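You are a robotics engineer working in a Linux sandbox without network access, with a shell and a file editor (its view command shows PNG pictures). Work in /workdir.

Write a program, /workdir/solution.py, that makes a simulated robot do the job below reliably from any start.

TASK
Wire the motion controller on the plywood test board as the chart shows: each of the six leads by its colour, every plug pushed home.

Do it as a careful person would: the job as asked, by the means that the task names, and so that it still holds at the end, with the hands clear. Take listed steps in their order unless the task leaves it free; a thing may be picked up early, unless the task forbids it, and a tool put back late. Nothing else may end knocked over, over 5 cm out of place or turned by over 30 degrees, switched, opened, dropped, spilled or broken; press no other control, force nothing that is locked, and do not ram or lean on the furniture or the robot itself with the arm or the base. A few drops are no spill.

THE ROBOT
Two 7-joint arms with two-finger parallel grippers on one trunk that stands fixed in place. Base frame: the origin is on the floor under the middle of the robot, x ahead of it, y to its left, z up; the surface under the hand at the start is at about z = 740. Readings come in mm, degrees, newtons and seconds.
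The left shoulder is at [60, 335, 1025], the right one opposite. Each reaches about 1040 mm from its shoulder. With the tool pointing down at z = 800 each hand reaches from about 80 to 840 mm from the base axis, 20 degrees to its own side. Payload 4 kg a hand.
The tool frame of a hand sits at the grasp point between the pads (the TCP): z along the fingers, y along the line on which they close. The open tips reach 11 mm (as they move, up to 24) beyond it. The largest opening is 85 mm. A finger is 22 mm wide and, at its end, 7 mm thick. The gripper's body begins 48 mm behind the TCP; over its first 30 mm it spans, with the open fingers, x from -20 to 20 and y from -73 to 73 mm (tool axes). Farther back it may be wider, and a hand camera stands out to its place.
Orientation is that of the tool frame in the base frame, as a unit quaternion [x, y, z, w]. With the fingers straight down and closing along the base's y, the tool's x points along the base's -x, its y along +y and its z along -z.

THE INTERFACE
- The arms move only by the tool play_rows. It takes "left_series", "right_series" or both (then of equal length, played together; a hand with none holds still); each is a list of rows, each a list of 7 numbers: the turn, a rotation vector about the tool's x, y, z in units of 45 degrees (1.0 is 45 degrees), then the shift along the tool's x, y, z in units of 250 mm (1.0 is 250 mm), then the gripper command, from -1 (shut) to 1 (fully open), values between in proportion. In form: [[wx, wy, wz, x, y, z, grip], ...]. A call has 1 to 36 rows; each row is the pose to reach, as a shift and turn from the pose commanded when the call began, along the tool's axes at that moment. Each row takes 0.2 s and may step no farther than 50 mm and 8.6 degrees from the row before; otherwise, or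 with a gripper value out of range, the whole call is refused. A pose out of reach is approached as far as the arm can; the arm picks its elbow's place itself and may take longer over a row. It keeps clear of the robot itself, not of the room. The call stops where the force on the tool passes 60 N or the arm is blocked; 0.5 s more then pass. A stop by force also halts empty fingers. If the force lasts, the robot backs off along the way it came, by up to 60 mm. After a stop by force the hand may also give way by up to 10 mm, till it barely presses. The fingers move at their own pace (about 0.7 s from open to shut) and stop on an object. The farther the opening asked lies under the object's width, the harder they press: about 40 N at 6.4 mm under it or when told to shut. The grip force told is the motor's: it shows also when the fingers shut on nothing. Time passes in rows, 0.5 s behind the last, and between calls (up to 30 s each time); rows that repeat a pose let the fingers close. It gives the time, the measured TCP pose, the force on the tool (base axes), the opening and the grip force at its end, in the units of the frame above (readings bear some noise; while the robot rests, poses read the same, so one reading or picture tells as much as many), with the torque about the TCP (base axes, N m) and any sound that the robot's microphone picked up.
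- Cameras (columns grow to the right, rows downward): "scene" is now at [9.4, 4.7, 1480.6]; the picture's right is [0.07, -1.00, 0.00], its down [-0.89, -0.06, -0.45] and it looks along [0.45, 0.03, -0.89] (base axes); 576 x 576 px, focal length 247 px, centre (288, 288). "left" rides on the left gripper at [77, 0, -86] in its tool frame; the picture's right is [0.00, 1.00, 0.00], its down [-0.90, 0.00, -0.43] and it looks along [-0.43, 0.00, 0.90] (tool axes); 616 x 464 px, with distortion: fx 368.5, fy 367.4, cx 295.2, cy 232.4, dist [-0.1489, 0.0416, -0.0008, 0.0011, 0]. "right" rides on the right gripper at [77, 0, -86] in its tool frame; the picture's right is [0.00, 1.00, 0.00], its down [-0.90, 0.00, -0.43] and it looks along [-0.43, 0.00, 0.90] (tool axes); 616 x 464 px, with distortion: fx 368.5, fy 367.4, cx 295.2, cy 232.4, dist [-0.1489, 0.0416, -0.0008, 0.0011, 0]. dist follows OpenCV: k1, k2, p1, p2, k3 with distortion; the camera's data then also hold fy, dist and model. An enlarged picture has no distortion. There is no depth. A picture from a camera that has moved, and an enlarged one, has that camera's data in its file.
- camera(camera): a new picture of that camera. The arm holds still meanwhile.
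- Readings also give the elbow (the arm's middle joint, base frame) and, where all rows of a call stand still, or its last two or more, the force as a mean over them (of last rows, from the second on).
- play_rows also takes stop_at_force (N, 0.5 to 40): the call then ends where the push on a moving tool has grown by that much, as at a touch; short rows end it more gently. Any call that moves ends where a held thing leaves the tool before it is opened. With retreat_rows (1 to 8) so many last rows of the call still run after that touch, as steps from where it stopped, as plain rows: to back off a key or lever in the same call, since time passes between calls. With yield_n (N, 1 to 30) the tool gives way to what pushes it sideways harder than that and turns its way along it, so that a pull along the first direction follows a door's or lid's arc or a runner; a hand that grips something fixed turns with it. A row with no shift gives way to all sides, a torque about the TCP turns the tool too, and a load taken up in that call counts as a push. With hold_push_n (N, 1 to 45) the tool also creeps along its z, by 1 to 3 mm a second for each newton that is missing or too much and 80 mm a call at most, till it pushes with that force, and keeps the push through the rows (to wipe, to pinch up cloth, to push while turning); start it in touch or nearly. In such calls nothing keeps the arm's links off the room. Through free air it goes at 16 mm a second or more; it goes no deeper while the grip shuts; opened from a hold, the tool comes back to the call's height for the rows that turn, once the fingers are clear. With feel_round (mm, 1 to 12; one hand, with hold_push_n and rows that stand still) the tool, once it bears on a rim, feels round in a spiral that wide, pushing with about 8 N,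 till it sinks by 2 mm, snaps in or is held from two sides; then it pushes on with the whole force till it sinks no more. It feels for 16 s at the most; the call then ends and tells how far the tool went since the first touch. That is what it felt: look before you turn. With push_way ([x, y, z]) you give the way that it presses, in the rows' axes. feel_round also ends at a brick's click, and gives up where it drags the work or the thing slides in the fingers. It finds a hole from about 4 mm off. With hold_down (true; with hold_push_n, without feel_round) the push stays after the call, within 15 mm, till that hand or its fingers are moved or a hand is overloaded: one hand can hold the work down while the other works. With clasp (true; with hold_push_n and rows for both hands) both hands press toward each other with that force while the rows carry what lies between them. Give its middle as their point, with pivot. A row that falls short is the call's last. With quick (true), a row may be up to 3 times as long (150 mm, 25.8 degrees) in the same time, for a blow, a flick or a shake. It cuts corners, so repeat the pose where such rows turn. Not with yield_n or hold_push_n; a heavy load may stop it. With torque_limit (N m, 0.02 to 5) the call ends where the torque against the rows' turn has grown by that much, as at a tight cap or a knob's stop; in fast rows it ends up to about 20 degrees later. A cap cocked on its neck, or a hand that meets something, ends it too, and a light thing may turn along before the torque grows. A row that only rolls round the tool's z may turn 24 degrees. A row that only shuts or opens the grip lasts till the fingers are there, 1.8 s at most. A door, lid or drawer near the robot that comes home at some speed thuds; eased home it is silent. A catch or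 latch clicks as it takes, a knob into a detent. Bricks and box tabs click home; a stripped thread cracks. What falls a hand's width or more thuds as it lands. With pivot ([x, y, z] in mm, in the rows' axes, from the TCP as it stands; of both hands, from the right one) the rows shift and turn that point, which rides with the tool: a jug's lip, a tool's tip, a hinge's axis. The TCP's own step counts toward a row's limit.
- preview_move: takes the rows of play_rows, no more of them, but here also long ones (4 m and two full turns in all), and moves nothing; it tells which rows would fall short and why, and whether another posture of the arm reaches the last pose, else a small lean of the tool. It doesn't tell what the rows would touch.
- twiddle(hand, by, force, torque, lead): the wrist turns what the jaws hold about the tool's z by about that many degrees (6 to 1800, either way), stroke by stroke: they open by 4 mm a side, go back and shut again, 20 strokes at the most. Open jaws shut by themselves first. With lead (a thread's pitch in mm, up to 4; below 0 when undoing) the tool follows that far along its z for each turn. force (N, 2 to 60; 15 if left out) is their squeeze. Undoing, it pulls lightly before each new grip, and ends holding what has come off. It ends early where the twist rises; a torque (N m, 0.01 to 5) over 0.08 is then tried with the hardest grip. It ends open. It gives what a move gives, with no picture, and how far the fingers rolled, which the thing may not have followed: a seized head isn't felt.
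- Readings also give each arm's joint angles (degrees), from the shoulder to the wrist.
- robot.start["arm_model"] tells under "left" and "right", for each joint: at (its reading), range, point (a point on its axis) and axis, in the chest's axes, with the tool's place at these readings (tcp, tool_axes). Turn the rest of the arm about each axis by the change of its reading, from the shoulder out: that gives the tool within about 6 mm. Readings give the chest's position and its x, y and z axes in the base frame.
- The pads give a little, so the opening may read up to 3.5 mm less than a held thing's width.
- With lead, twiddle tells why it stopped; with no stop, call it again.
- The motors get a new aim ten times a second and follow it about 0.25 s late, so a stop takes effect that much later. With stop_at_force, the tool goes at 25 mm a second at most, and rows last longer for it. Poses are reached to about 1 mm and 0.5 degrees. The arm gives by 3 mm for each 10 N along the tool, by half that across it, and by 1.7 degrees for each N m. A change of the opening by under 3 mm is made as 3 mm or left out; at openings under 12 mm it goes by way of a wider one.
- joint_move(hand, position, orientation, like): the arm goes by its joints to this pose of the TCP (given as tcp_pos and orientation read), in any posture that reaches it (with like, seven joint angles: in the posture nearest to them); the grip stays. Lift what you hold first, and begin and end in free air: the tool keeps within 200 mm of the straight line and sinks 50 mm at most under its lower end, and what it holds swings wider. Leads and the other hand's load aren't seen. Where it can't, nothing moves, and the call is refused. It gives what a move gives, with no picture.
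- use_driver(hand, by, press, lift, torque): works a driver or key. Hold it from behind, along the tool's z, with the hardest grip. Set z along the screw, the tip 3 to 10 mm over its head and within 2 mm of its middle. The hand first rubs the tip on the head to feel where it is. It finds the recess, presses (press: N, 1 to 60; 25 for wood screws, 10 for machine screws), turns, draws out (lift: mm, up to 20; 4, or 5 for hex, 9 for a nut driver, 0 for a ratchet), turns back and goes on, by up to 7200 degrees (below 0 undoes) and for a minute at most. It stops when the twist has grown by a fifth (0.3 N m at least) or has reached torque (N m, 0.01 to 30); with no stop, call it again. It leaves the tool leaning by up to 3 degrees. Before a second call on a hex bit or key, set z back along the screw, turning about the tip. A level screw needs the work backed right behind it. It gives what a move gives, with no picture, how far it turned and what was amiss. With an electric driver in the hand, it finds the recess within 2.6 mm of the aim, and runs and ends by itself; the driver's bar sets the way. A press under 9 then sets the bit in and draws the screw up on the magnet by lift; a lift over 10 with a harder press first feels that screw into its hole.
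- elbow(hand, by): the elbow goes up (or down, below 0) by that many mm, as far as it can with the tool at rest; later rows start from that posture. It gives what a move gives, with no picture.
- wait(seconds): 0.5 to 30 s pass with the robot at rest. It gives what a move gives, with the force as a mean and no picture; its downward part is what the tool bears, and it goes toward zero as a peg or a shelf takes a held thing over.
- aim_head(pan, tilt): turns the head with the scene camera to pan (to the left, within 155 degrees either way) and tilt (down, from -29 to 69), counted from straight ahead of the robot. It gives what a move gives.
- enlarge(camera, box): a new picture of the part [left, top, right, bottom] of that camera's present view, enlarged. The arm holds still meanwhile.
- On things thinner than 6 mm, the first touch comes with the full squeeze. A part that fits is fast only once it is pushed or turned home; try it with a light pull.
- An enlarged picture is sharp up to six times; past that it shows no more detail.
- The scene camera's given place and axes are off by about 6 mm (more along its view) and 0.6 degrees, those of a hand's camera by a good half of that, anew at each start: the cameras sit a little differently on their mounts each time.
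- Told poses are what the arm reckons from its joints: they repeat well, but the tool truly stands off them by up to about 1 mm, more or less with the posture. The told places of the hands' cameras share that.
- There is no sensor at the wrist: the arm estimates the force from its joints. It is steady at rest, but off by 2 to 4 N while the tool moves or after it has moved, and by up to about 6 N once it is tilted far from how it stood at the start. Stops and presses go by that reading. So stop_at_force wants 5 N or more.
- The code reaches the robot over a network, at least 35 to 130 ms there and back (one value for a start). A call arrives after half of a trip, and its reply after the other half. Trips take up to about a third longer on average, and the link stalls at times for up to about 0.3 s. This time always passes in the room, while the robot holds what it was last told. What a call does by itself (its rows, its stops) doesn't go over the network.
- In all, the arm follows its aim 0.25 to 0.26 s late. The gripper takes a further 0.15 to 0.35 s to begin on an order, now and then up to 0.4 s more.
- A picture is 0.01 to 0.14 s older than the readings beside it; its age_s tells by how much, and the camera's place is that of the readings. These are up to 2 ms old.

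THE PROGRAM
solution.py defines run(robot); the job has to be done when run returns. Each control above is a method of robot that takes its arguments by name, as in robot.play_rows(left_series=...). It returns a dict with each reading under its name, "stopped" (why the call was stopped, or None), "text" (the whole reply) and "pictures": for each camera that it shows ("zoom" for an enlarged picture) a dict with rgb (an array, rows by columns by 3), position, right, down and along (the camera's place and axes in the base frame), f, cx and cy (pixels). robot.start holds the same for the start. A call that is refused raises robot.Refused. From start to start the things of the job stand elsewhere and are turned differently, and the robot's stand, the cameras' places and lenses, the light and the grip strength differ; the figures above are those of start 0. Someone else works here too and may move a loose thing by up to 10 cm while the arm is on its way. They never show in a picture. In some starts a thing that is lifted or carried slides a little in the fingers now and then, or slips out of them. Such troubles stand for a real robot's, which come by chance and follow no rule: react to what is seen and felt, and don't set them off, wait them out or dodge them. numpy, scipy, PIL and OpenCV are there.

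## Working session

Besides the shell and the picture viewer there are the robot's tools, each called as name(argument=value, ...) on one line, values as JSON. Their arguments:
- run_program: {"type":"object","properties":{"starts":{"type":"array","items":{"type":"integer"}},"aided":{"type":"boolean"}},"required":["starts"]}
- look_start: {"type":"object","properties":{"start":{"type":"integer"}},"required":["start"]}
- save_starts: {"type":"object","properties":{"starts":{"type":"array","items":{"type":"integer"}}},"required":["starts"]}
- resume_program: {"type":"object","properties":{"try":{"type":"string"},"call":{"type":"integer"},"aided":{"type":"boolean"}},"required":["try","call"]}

Start 0 reads:
time_s: 0.0
left_tcp_pos: [519.0, 161.3, 1031.8]
left_orientation: [0.002, 1.0, 0.001, 0.001]
left_ft_force: [0.0, 0.0, 0.0]
left_wrist_torque: [0.0, 0.0, 0.0]
left_grip_width: 85.1
left_grasp_force: 0.0
left_joint angles: [-3.0, 30.7, -39.8, 75.1, 19.4, 80.9, 144.3]
left_elbow: [269.9, 348.3, 1389.0]
right_tcp_pos: [429.1, -165.4, 1075.7]
right_orientation: [0.0, 1.0, 0.0, 0.0]
right_ft_force: [0.0, 0.0, 0.0]
right_wrist_torque: [0.0, 0.0, 0.0]
right_grip_width: 85.1
right_grasp_force: 0.1
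right_joint angles: [-8.6, 17.8, -44.7, 85.2, 12.5, 82.1, 143.5]
right_elbow: [182.0, -356.0, 1427.1]
chest position: [-0.1, 0.0, 1024.6]
chest axes: [[1.0, 0.0, 0.0], [0.0, 1.0, 0.0], [0.0, 0.0, 1.0]]
head pan, tilt: [4.2, 63.2]
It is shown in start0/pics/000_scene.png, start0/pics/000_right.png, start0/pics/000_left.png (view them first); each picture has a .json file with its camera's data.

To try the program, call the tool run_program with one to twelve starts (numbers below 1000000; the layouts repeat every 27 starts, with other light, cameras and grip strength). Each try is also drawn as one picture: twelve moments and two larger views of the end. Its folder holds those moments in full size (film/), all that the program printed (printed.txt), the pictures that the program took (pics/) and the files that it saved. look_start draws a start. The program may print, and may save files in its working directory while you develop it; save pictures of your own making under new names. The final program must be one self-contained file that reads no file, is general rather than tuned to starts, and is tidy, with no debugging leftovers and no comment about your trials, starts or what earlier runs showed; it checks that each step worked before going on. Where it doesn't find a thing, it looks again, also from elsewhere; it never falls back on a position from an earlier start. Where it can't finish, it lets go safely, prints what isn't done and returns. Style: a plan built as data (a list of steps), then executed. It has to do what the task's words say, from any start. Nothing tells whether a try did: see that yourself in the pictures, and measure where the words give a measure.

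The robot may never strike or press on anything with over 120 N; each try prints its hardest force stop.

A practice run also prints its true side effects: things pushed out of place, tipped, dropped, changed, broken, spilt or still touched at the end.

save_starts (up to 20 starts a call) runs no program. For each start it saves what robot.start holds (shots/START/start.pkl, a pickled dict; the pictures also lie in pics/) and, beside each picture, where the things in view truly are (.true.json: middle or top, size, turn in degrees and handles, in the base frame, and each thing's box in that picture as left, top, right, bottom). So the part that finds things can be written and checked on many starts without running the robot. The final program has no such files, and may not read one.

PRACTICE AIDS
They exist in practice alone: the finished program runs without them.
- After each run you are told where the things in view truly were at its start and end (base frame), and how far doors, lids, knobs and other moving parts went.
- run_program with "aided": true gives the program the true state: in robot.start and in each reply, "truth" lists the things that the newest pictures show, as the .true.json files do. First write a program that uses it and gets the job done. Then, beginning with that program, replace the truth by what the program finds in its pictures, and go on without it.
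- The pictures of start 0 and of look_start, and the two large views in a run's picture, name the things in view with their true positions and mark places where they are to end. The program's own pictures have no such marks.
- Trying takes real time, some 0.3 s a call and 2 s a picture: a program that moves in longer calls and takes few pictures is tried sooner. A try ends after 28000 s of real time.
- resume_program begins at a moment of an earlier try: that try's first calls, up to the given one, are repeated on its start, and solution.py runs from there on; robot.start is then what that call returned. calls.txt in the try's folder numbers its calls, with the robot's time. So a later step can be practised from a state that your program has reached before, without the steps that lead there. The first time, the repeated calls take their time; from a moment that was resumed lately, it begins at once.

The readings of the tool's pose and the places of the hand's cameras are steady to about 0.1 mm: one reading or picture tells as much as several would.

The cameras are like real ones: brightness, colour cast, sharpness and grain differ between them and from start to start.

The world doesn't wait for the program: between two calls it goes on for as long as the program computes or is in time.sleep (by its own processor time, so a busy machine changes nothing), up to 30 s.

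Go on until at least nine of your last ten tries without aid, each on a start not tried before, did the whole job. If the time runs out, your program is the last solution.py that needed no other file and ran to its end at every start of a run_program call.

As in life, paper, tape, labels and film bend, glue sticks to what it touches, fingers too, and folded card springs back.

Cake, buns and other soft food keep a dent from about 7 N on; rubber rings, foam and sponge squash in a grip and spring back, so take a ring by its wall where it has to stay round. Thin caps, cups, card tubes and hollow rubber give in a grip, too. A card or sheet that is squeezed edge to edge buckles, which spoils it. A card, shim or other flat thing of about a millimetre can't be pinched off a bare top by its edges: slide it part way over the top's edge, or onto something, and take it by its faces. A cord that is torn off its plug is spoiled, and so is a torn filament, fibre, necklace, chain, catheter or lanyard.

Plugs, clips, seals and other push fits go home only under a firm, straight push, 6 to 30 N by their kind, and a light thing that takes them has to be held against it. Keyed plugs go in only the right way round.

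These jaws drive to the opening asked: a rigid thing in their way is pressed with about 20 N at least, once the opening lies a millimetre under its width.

```bash
cd /workdir; ls -laR . | head -50; cat start0/pics/*.json; nproc; free -g; python3 -V; pip list 2>/dev/null
```

```text
.:
total 16
drwxr-xr-x  4 agent agent 4096 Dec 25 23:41 .
drwxr-xr-x 22 root  root  4096 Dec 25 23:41 ..
drwxr-xr-x  2 agent agent 4096 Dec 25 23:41 pics
drwxr-xr-x  3 agent agent 4096 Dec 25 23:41 start0

./pics:
total 8
drwxr-xr-x 2 agent agent 4096 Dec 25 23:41 .
drwxr-xr-x 4 agent agent 4096 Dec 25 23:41 ..

./start0:
total 12
drwxr-xr-x 3 agent agent 4096 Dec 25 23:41 .
drwxr-xr-x 4 agent agent 4096 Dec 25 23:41 ..
drwxr-xr-x 2 agent agent 4096 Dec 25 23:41 pics

./start0/pics:
total 1184
drwxr-xr-x 2 agent agent   4096 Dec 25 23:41 .
drwxr-xr-x 3 agent agent   4096 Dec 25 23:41 ..
-rw-r--r-- 1 agent agent    271 Jan  1  1970 000_left.json
-rw-r--r-- 1 agent agent 336622 Jan  1  1970 000_left.png
-rw-r--r-- 1 agent agent    272 Jan  1  1970 000_right.json
-rw-r--r-- 1 agent agent 442225 Jan  1  1970 000_right.png
-rw-r--r-- 1 agent agent    192 Jan  1  1970 000_scene.json
-rw-r--r-- 1 agent agent 405567 Jan  1  1970 000_scene.png
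{"position": [442.3, 162.7, 1118.1], "right": [0.002, 1.0, 0.0015], "down": [0.9028, -0.0025, 0.4302], "along": [0.4302, 0.0004, -0.9028], "f": 368.5, "cx": 295.2, "cy": 232.4, "fy": 367.4, "dist": [-0.1489, 0.0416, -0.0008, 0.0011, 0], "model": "radial", "age_s": 0.044}{"position": [352.9, -165.4, 1161.9], "right": [0.0001, 1.0, 0.0004], "down": [0.9034, -0.0004, 0.4289], "along": [0.4289, 0.0003, -0.9034], "f": 368.5, "cx": 295.2, "cy": 232.4, "fy": 367.4, "dist": [-0.1489, 0.0416, -0.0008, 0.0011, 0], "model": "radial", "age_s": 0.03}{"position": [9.4, 4.7, 1480.6], "right": [0.0724, -0.9974, 0.0], "down": [-0.8902, -0.0646, -0.4509], "along": [0.4498, 0.0326, -0.8926], "f": 246.8, "cx": 288.0, "cy": 288.0, "age_s": 0.027}2
               total        used        free      shared  buff/cache   available
Mem:               3           0           3           0           0           3
Swap:              0           0           0
Python 3.13.15
```

View /workdir/start0/pics/000_scene.png

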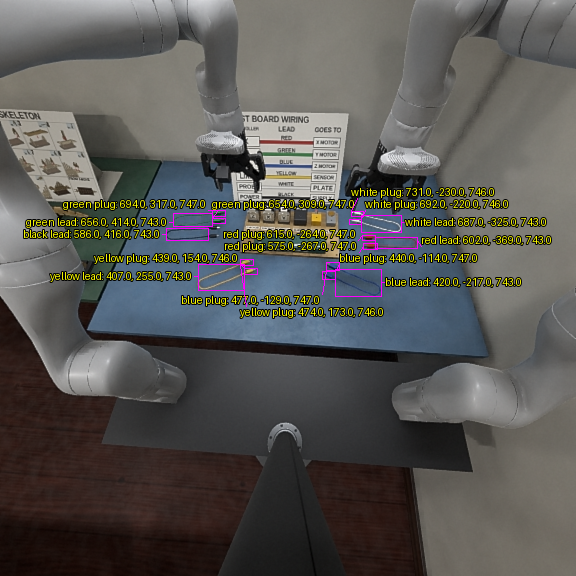

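View /workdir/start0/pics/000_right.png

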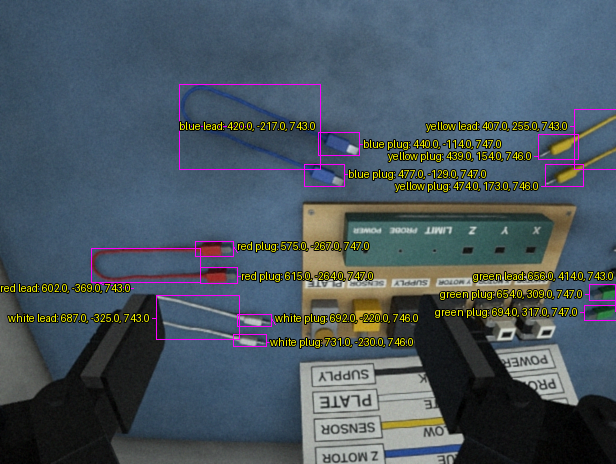

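View /workdir/start0/pics/000_left.png

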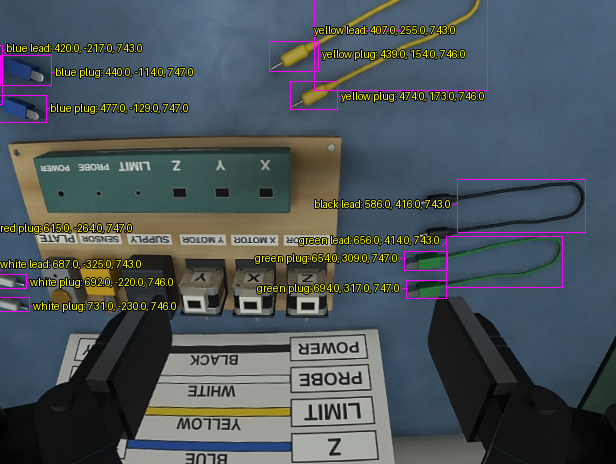

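save_starts(starts=[0,1,2,3,4,5,6,7,8,9,10,11,12,13,14,15,16,17,18,19])

```text
shots/0: start.pkl, pics/000_scene.true.json, pics/000_right.true.json, pics/000_left.true.json
shots/1: start.pkl, pics/000_scene.true.json, pics/000_right.true.json, pics/000_left.true.json
shots/2: start.pkl, pics/000_scene.true.json, pics/000_right.true.json, pics/000_left.true.json
shots/3: start.pkl, pics/000_scene.true.json, pics/000_right.true.json, pics/000_left.true.json
shots/4: start.pkl, pics/000_scene.true.json, pics/000_right.true.json, pics/000_left.true.json
shots/5: start.pkl, pics/000_scene.true.json, pics/000_right.true.json, pics/000_left.true.json
shots/6: start.pkl, pics/000_scene.true.json, pics/000_right.true.json, pics/000_left.true.json
shots/7: start.pkl, pics/000_scene.true.json, pics/000_right.true.json, pics/000_left.true.json
shots/8: start.pkl, pics/000_scene.true.json, pics/000_right.true.json, pics/000_left.true.json
shots/9: start.pkl, pics/000_scene.true.json, pics/000_right.true.json, pics/000_left.true.json
shots/10: start.pkl, pics/000_scene.true.json, pics/000_right.true.json, pics/000_left.true.json
shots/11: start.pkl, pics/000_scene.true.json, pics/000_right.true.json, pics/000_left.true.json
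shots/12: start.pkl, pics/000_scene.true.json, pics/000_right.true.json, pics/000_left.true.json
shots/13: start.pkl, pics/000_scene.true.json, pics/000_right.true.json, pics/000_left.true.json
shots/14: start.pkl, pics/000_scene.true.json, pics/000_right.true.json, pics/000_left.true.json
shots/15: start.pkl, pics/000_scene.true.json, pics/000_right.true.json, pics/000_left.true.json
shots/16: start.pkl, pics/000_scene.true.json, pics/000_right.true.json, pics/000_left.true.json
shots/17: start.pkl, pics/000_scene.true.json, pics/000_right.true.json, pics/000_left.true.json
shots/18: start.pkl, pics/000_scene.true.json, pics/000_right.true.json, pics/000_left.true.json
shots/19: start.pkl, pics/000_scene.true.json, pics/000_right.true.json, pics/000_left.true.json
```

save_starts(starts=[20,21,22,23,24,25,26])

```text
shots/20: start.pkl, pics/000_scene.true.json, pics/000_right.true.json, pics/000_left.true.json
shots/21: start.pkl, pics/000_scene.true.json, pics/000_right.true.json, pics/000_left.true.json
shots/22: start.pkl, pics/000_scene.true.json, pics/000_right.true.json, pics/000_left.true.json
shots/23: start.pkl, pics/000_scene.true.json, pics/000_right.true.json, pics/000_left.true.json
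shots/24: start.pkl, pics/000_scene.true.json, pics/000_right.true.json, pics/000_left.true.json
shots/25: start.pkl, pics/000_scene.true.json, pics/000_right.true.json, pics/000_left.true.json
shots/26: start.pkl, pics/000_scene.true.json, pics/000_right.true.json, pics/000_left.true.json
```

```bash
cd /workdir; ls -R shots/0; cat shots/0/pics/000_scene.true.json; echo; python3 -c "
import pickle,pprint
d=pickle.load(open('shots/0/start.pkl','rb'))
for k,v in d.items():
    if k=='pictures':
        for c,p in v.items(): print(c,{a:(b if a!='rgb' else b.shape) for a,b in p.items()})
    else: print(k,':',v)
"; python3 -c "import cv2,scipy,numpy,PIL;print(cv2.__version__,scipy.__version__,numpy.__version__,PIL.__version__)"; python3 -c "import matplotlib"; python3 -c "import torch"; python3 -c "import sklearn"; fc-list | head; which gcc
```

```text
shots/0:
pics
start.pkl

shots/0/pics:
000_left.json
000_left.png
000_left.true.json
000_right.json
000_right.png
000_right.true.json
000_scene.json
000_scene.png
000_scene.true.json
{"time_s": 0.0, "things": [{"name": "red lead", "centre": [602.0, -369.0, 743.0], "corners": [[620.0, -438.0, 742.0], [617.0, -286.0, 747.0], [577.0, -289.0, 747.0], [591.0, -436.0, 742.0]], "top_z": 747.0, "box": [375, 237, 417, 248]}, {"name": "red plug", "centre": [575.0, -267.0, 747.0], "size": [15.0, 14.0, 48.0], "yaw": -83.0, "tilt": 90, "foot_top_z": [740.0, 755.0], "box": [363, 243, 377, 249]}, {"name": "red plug", "centre": [615.0, -264.0, 747.0], "size": [15.0, 14.0, 48.0], "yaw": -76.0, "tilt": 90, "foot_top_z": [740.0, 755.0], "box": [362, 235, 375, 240]}, {"name": "green lead", "centre": [656.0, 414.0, 743.0], "corners": [[690.0, 338.0, 747.0], [662.0, 478.0, 742.0], [631.0, 476.0, 742.0], [651.0, 331.0, 747.0]], "top_z": 747.0, "box":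 [173, 213, 212, 226]}, {"name": "green plug", "centre": [654.0, 309.0, 747.0], "size": [15.0, 14.0, 48.0], "yaw": -74.0, "tilt": 90, "foot_top_z": [740.0, 755.0], "box": [212, 218, 225, 223]}, {"name": "green plug", "centre": [694.0, 317.0, 747.0], "size": [15.0, 14.0, 48.0], "yaw": -72.0, "tilt": 90, "foot_top_z": [740.0, 755.0], "box": [212, 210, 225, 216]}, {"name": "blue lead", "centre": [420.0, -217.0, 743.0], "corners": [[469.0, -149.0, 747.0], [432.0, -134.0, 747.0], [380.0, -273.0, 742.0], [410.0, -285.0, 742.0]], "top_z": 747.0, "box": [335, 269, 381, 296]}, {"name": "blue plug", "centre": [440.0, -114.0, 747.0], "size": [15.0, 14.0, 48.0], "yaw": -109.0, "tilt": 90, "foot_top_z": [740.0, 755.0], "box": [322, 271, 335, 279]}, {"name": "blue plug", "centre": [477.0, -129.0, 747.0], "size": [15.0, 14.0, 48.0], "yaw": -102.0, "tilt": 90, "foot_top_z": [740.0, 755.0], "box": [326, 262, 339, 270]}, {"name": "yellow lead", "centre": [407.0, 255.0, 743.0], "corners": [[463.0, 193.0, 746.0], [390.0, 323.0, 742.0], [361.0, 306.0, 742.0], [428.0, 174.0, 746.0]], "top_z": 746.0, "box": [198, 264, 244, 290]}, {"name": "yellow plug", "centre": [439.0, 154.0, 746.0], "size": [13.0, 12.0, 49.0], "yaw": -57.0, "tilt": 90, "foot_top_z": [740.0, 753.0], "box": [244, 268, 257, 274]}, {"name": "yellow plug", "centre": [474.0, 173.0, 746.0], "size": [13.0, 12.0, 49.0], "yaw": -48.0, "tilt": 90, "foot_top_z": [740.0, 753.0], "box": [240, 259, 253, 265]}, {"name": "white lead", "centre": [687.0, -325.0, 743.0], "corners": [[726.0, -252.0, 746.0], [687.0, -242.0, 746.0], [658.0, -385.0, 742.0], [689.0, -389.0, 742.0]], "top_z": 746.0, "box": [361, 215, 401, 232]}, {"name": "white plug", "centre": [692.0, -220.0, 746.0], "size": [13.0, 12.0, 49.0], "yaw": -103.0, "tilt": 90, "foot_top_z":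 [740.0, 753.0], "box": [349, 219, 361, 224]}, {"name": "white plug", "centre": [731.0, -230.0, 746.0], "size": [13.0, 12.0, 49.0], "yaw": -87.0, "tilt": 90, "foot_top_z": [740.0, 753.0], "box": [351, 211, 363, 216]}, {"name": "black lead", "centre": [586.0, 416.0, 743.0], "corners": [[616.0, 338.0, 746.0], [594.0, 485.0, 742.0], [562.0, 480.0, 742.0], [577.0, 333.0, 746.0]], "top_z": 746.0, "box": [166, 228, 208, 240]}]}
stopped : None
text : time_s: 0.0
left_tcp_pos: [519.0, 161.3, 1031.8]
left_orientation: [0.002, 1.0, 0.001, 0.001]
left_ft_force: [0.0, 0.0, 0.0]
left_wrist_torque: [0.0, 0.0, 0.0]
left_grip_width: 85.1
left_grasp_force: 0.0
left_joint angles: [-3.0, 30.7, -39.8, 75.1, 19.4, 80.9, 144.3]
left_elbow: [269.9, 348.3, 1389.0]
right_tcp_pos: [429.1, -165.4, 1075.7]
right_orientation: [0.0, 1.0, 0.0, 0.0]
right_ft_force: [0.0, 0.0, 0.0]
right_wrist_torque: [0.0, 0.0, 0.0]
right_grip_width: 85.1
right_grasp_force: 0.1
right_joint angles: [-8.6, 17.8, -44.7, 85.2, 12.5, 82.1, 143.5]
right_elbow: [182.0, -356.0, 1427.1]
chest position: [-0.1, 0.0, 1024.6]
chest axes: [[1.0, 0.0, 0.0], [0.0, 1.0, 0.0], [0.0, 0.0, 1.0]]
head pan, tilt: [4.2, 63.2]
time_s : 0.0
left_tcp_pos : [519.0, 161.3, 1031.8]
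left_orientation : [0.002, 1.0, 0.001, 0.001]
left_ft_force : [0.0, 0.0, 0.0]
left_wrist_torque : [0.0, 0.0, 0.0]
left_grip_width : 85.1
left_grasp_force : 0.0
left_joint angles : [-3.0, 30.7, -39.8, 75.1, 19.4, 80.9, 144.3]
left_elbow : [269.9, 348.3, 1389.0]
right_tcp_pos : [429.1, -165.4, 1075.7]
right_orientation : [0.0, 1.0, 0.0, 0.0]
right_ft_force : [0.0, 0.0, 0.0]
right_wrist_torque : [0.0, 0.0, 0.0]
right_grip_width : 85.1
right_grasp_force : 0.1
right_joint angles : [-8.6, 17.8, -44.7, 85.2, 12.5, 82.1, 143.5]
right_elbow : [182.0, -356.0, 1427.1]
chest position : [-0.1, 0.0, 1024.6]
chest axes : [[1.0, 0.0, 0.0], [0.0, 1.0, 0.0], [0.0, 0.0, 1.0]]
head pan, tilt : [4.2, 63.2]
scene {'position': array([   9.4,    4.7, 1480.6]), 'right': array([ 0.0724, -0.9974,  0.    ]), 'down': array([-0.8902, -0.0646, -0.4509]), 'along': array([ 0.4498,  0.0326, -0.8926]), 'f': 246.8, 'cx': 288.0, 'cy': 288.0, 'age_s': 0.027, 'rgb': (576, 576, 3)}
right {'position': array([ 352.9, -165.4, 1161.9]), 'right': array([1.e-04, 1.e+00, 4.e-04]), 'down': array([ 9.034e-01, -4.000e-04,  4.289e-01]), 'along': array([ 4.289e-01,  3.000e-04, -9.034e-01]), 'f': 368.5, 'cx': 295.2, 'cy': 232.4, 'fy': 367.4, 'dist': array([-0.1489,  0.0416, -0.0008,  0.0011,  0.    ]), 'model': 'radial', 'age_s': 0.03, 'rgb': (464, 616, 3)}
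left {'position': array([ 442.3,  162.7, 1118.1]), 'right': array([0.002 , 1.    , 0.0015]), 'down': array([ 0.9028, -0.0025,  0.4302]), 'along': array([ 4.302e-01,  4.000e-04, -9.028e-01]), 'f': 368.5, 'cx': 295.2, 'cy': 232.4, 'fy': 367.4, 'dist': array([-0.1489,  0.0416, -0.0008,  0.0011,  0.    ]), 'model': 'radial', 'age_s': 0.044, 'rgb': (464, 616, 3)}
arm_model : {'left': {'at': [-2.95, 30.65, -39.78, 75.12, 19.43, 80.92, 144.31], 'range': [[-175.0, 175.0], [-126.0, 126.0], [-175.0, 175.0], [2.0, 145.0], [-175.0, 175.0], [-117.0, 117.0], [-175.0, 175.0]], 'point': [[60.0, 330.0, -128.4], [59.7, 335.4, 0.0], [166.5, 347.3, 181.0], [270.4, 347.7, 364.0], [434.0, 222.2, 333.2], [518.7, 160.8, 316.5], [518.9, 161.0, 149.1]], 'axis': [[0.0, 0.0, -1.0], [-0.0515, 0.9987, 0.0], [0.5092, 0.0262, 0.8603], [0.5101, 0.7958, -0.3262], [0.8007, -0.5779, -0.1578], [0.5856, 0.8106, 0.0024], [0.0014, 0.0019, -1.0]], 'slides': [False, False, False, False, False, False, False], 'tcp': [519.1, 161.3, 7.0], 'tool_axes': [[-1.0, 0.0027, -0.0014], [0.0027, 1.0, 0.0019], [0.0014, 0.0019, -1.0]]}, 'right': {'at': [-8.57, 17.85, -44.65, 85.15, 12.54, 82.12, 143.55], 'range': [[-175.0, 175.0], [-126.0, 126.0], [-175.0, 175.0], [2.0, 145.0], [-175.0, 175.0], [-117.0, 117.0], [-175.0, 175.0]], 'point': [[60.0, -330.0, -128.4], [59.2, -335.3, 0.0], [122.0, -351.2, 200.3], [182.2, -355.7, 401.9], [344.8, -228.0, 374.8], [429.2, -165.6, 360.3], [429.1, -165.4, 192.8]], 'axis': [[0.0, 0.0, 1.0], [0.1491, 0.9888, 0.0], [-0.303, 0.0457, -0.9519], [-0.5555, 0.8031, 0.2154], [-0.7972, -0.588, 0.1367], [-0.5936, 0.8048, 0.0003], [-0.0001, -0.0005, 1.0]], 'slides': [False, False, False, False, False, False, False], 'tcp': [429.1, -165.3, 50.8], 'tool_axes': [[-1.0, 0.0007, -0.0001], [0.0007, 1.0, 0.0005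], [0.0001, 0.0005, -1.0]]}}
4.12.0 1.16.1 2.3.5 12.3.0Traceback (most recent call last):
  File "<string>", line 1, in <module>
    import matplotlib
ModuleNotFoundError: No module named 'matplotlib'
Traceback (most recent call last):
  File "<string>", line 1, in <module>
    import torch
ModuleNotFoundError: No module named 'torch'
Traceback (most recent call last):
  File "<string>", line 1, in <module>
    import sklearn
ModuleNotFoundError: No module named 'sklearn'
bash: fc-list: command not found
which: no gcc in (/usr/local/sbin:/usr/local/bin:/usr/sbin:/usr/bin:/sbin:/bin)
```

```bash
cd /workdir; mkdir -p dev out; cat > dev/mont.py <<'E'
import pickle,numpy as np,cv2
def sheet(ims,n):
    while len(ims)%n: ims.append(np.zeros_like(ims[0]))
    return np.vstack([np.hstack(ims[i:i+n]) for i in range(0,len(ims),n)])
if __name__=='__main__':
  for k in range(3):
    ims=[]
    for s in range(9*k,9*k+9):
        d=pickle.load(open(f'shots/{s}/start.pkl','rb'))
        im=d['pictures']['scene']['rgb'][80:340,120:460,::-1]
        im=cv2.resize(im,None,fx=1.9,fy=1.9,interpolation=cv2.INTER_CUBIC)
        cv2.putText(im,str(s),(5,25),0,0.9,(0,255,255),2)
        ims.append(im)
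    cv2.imwrite(f'out/scenes{k}.png',sheet(ims,3))
E
python3 dev/mont.py
```

```text
(no output)
```

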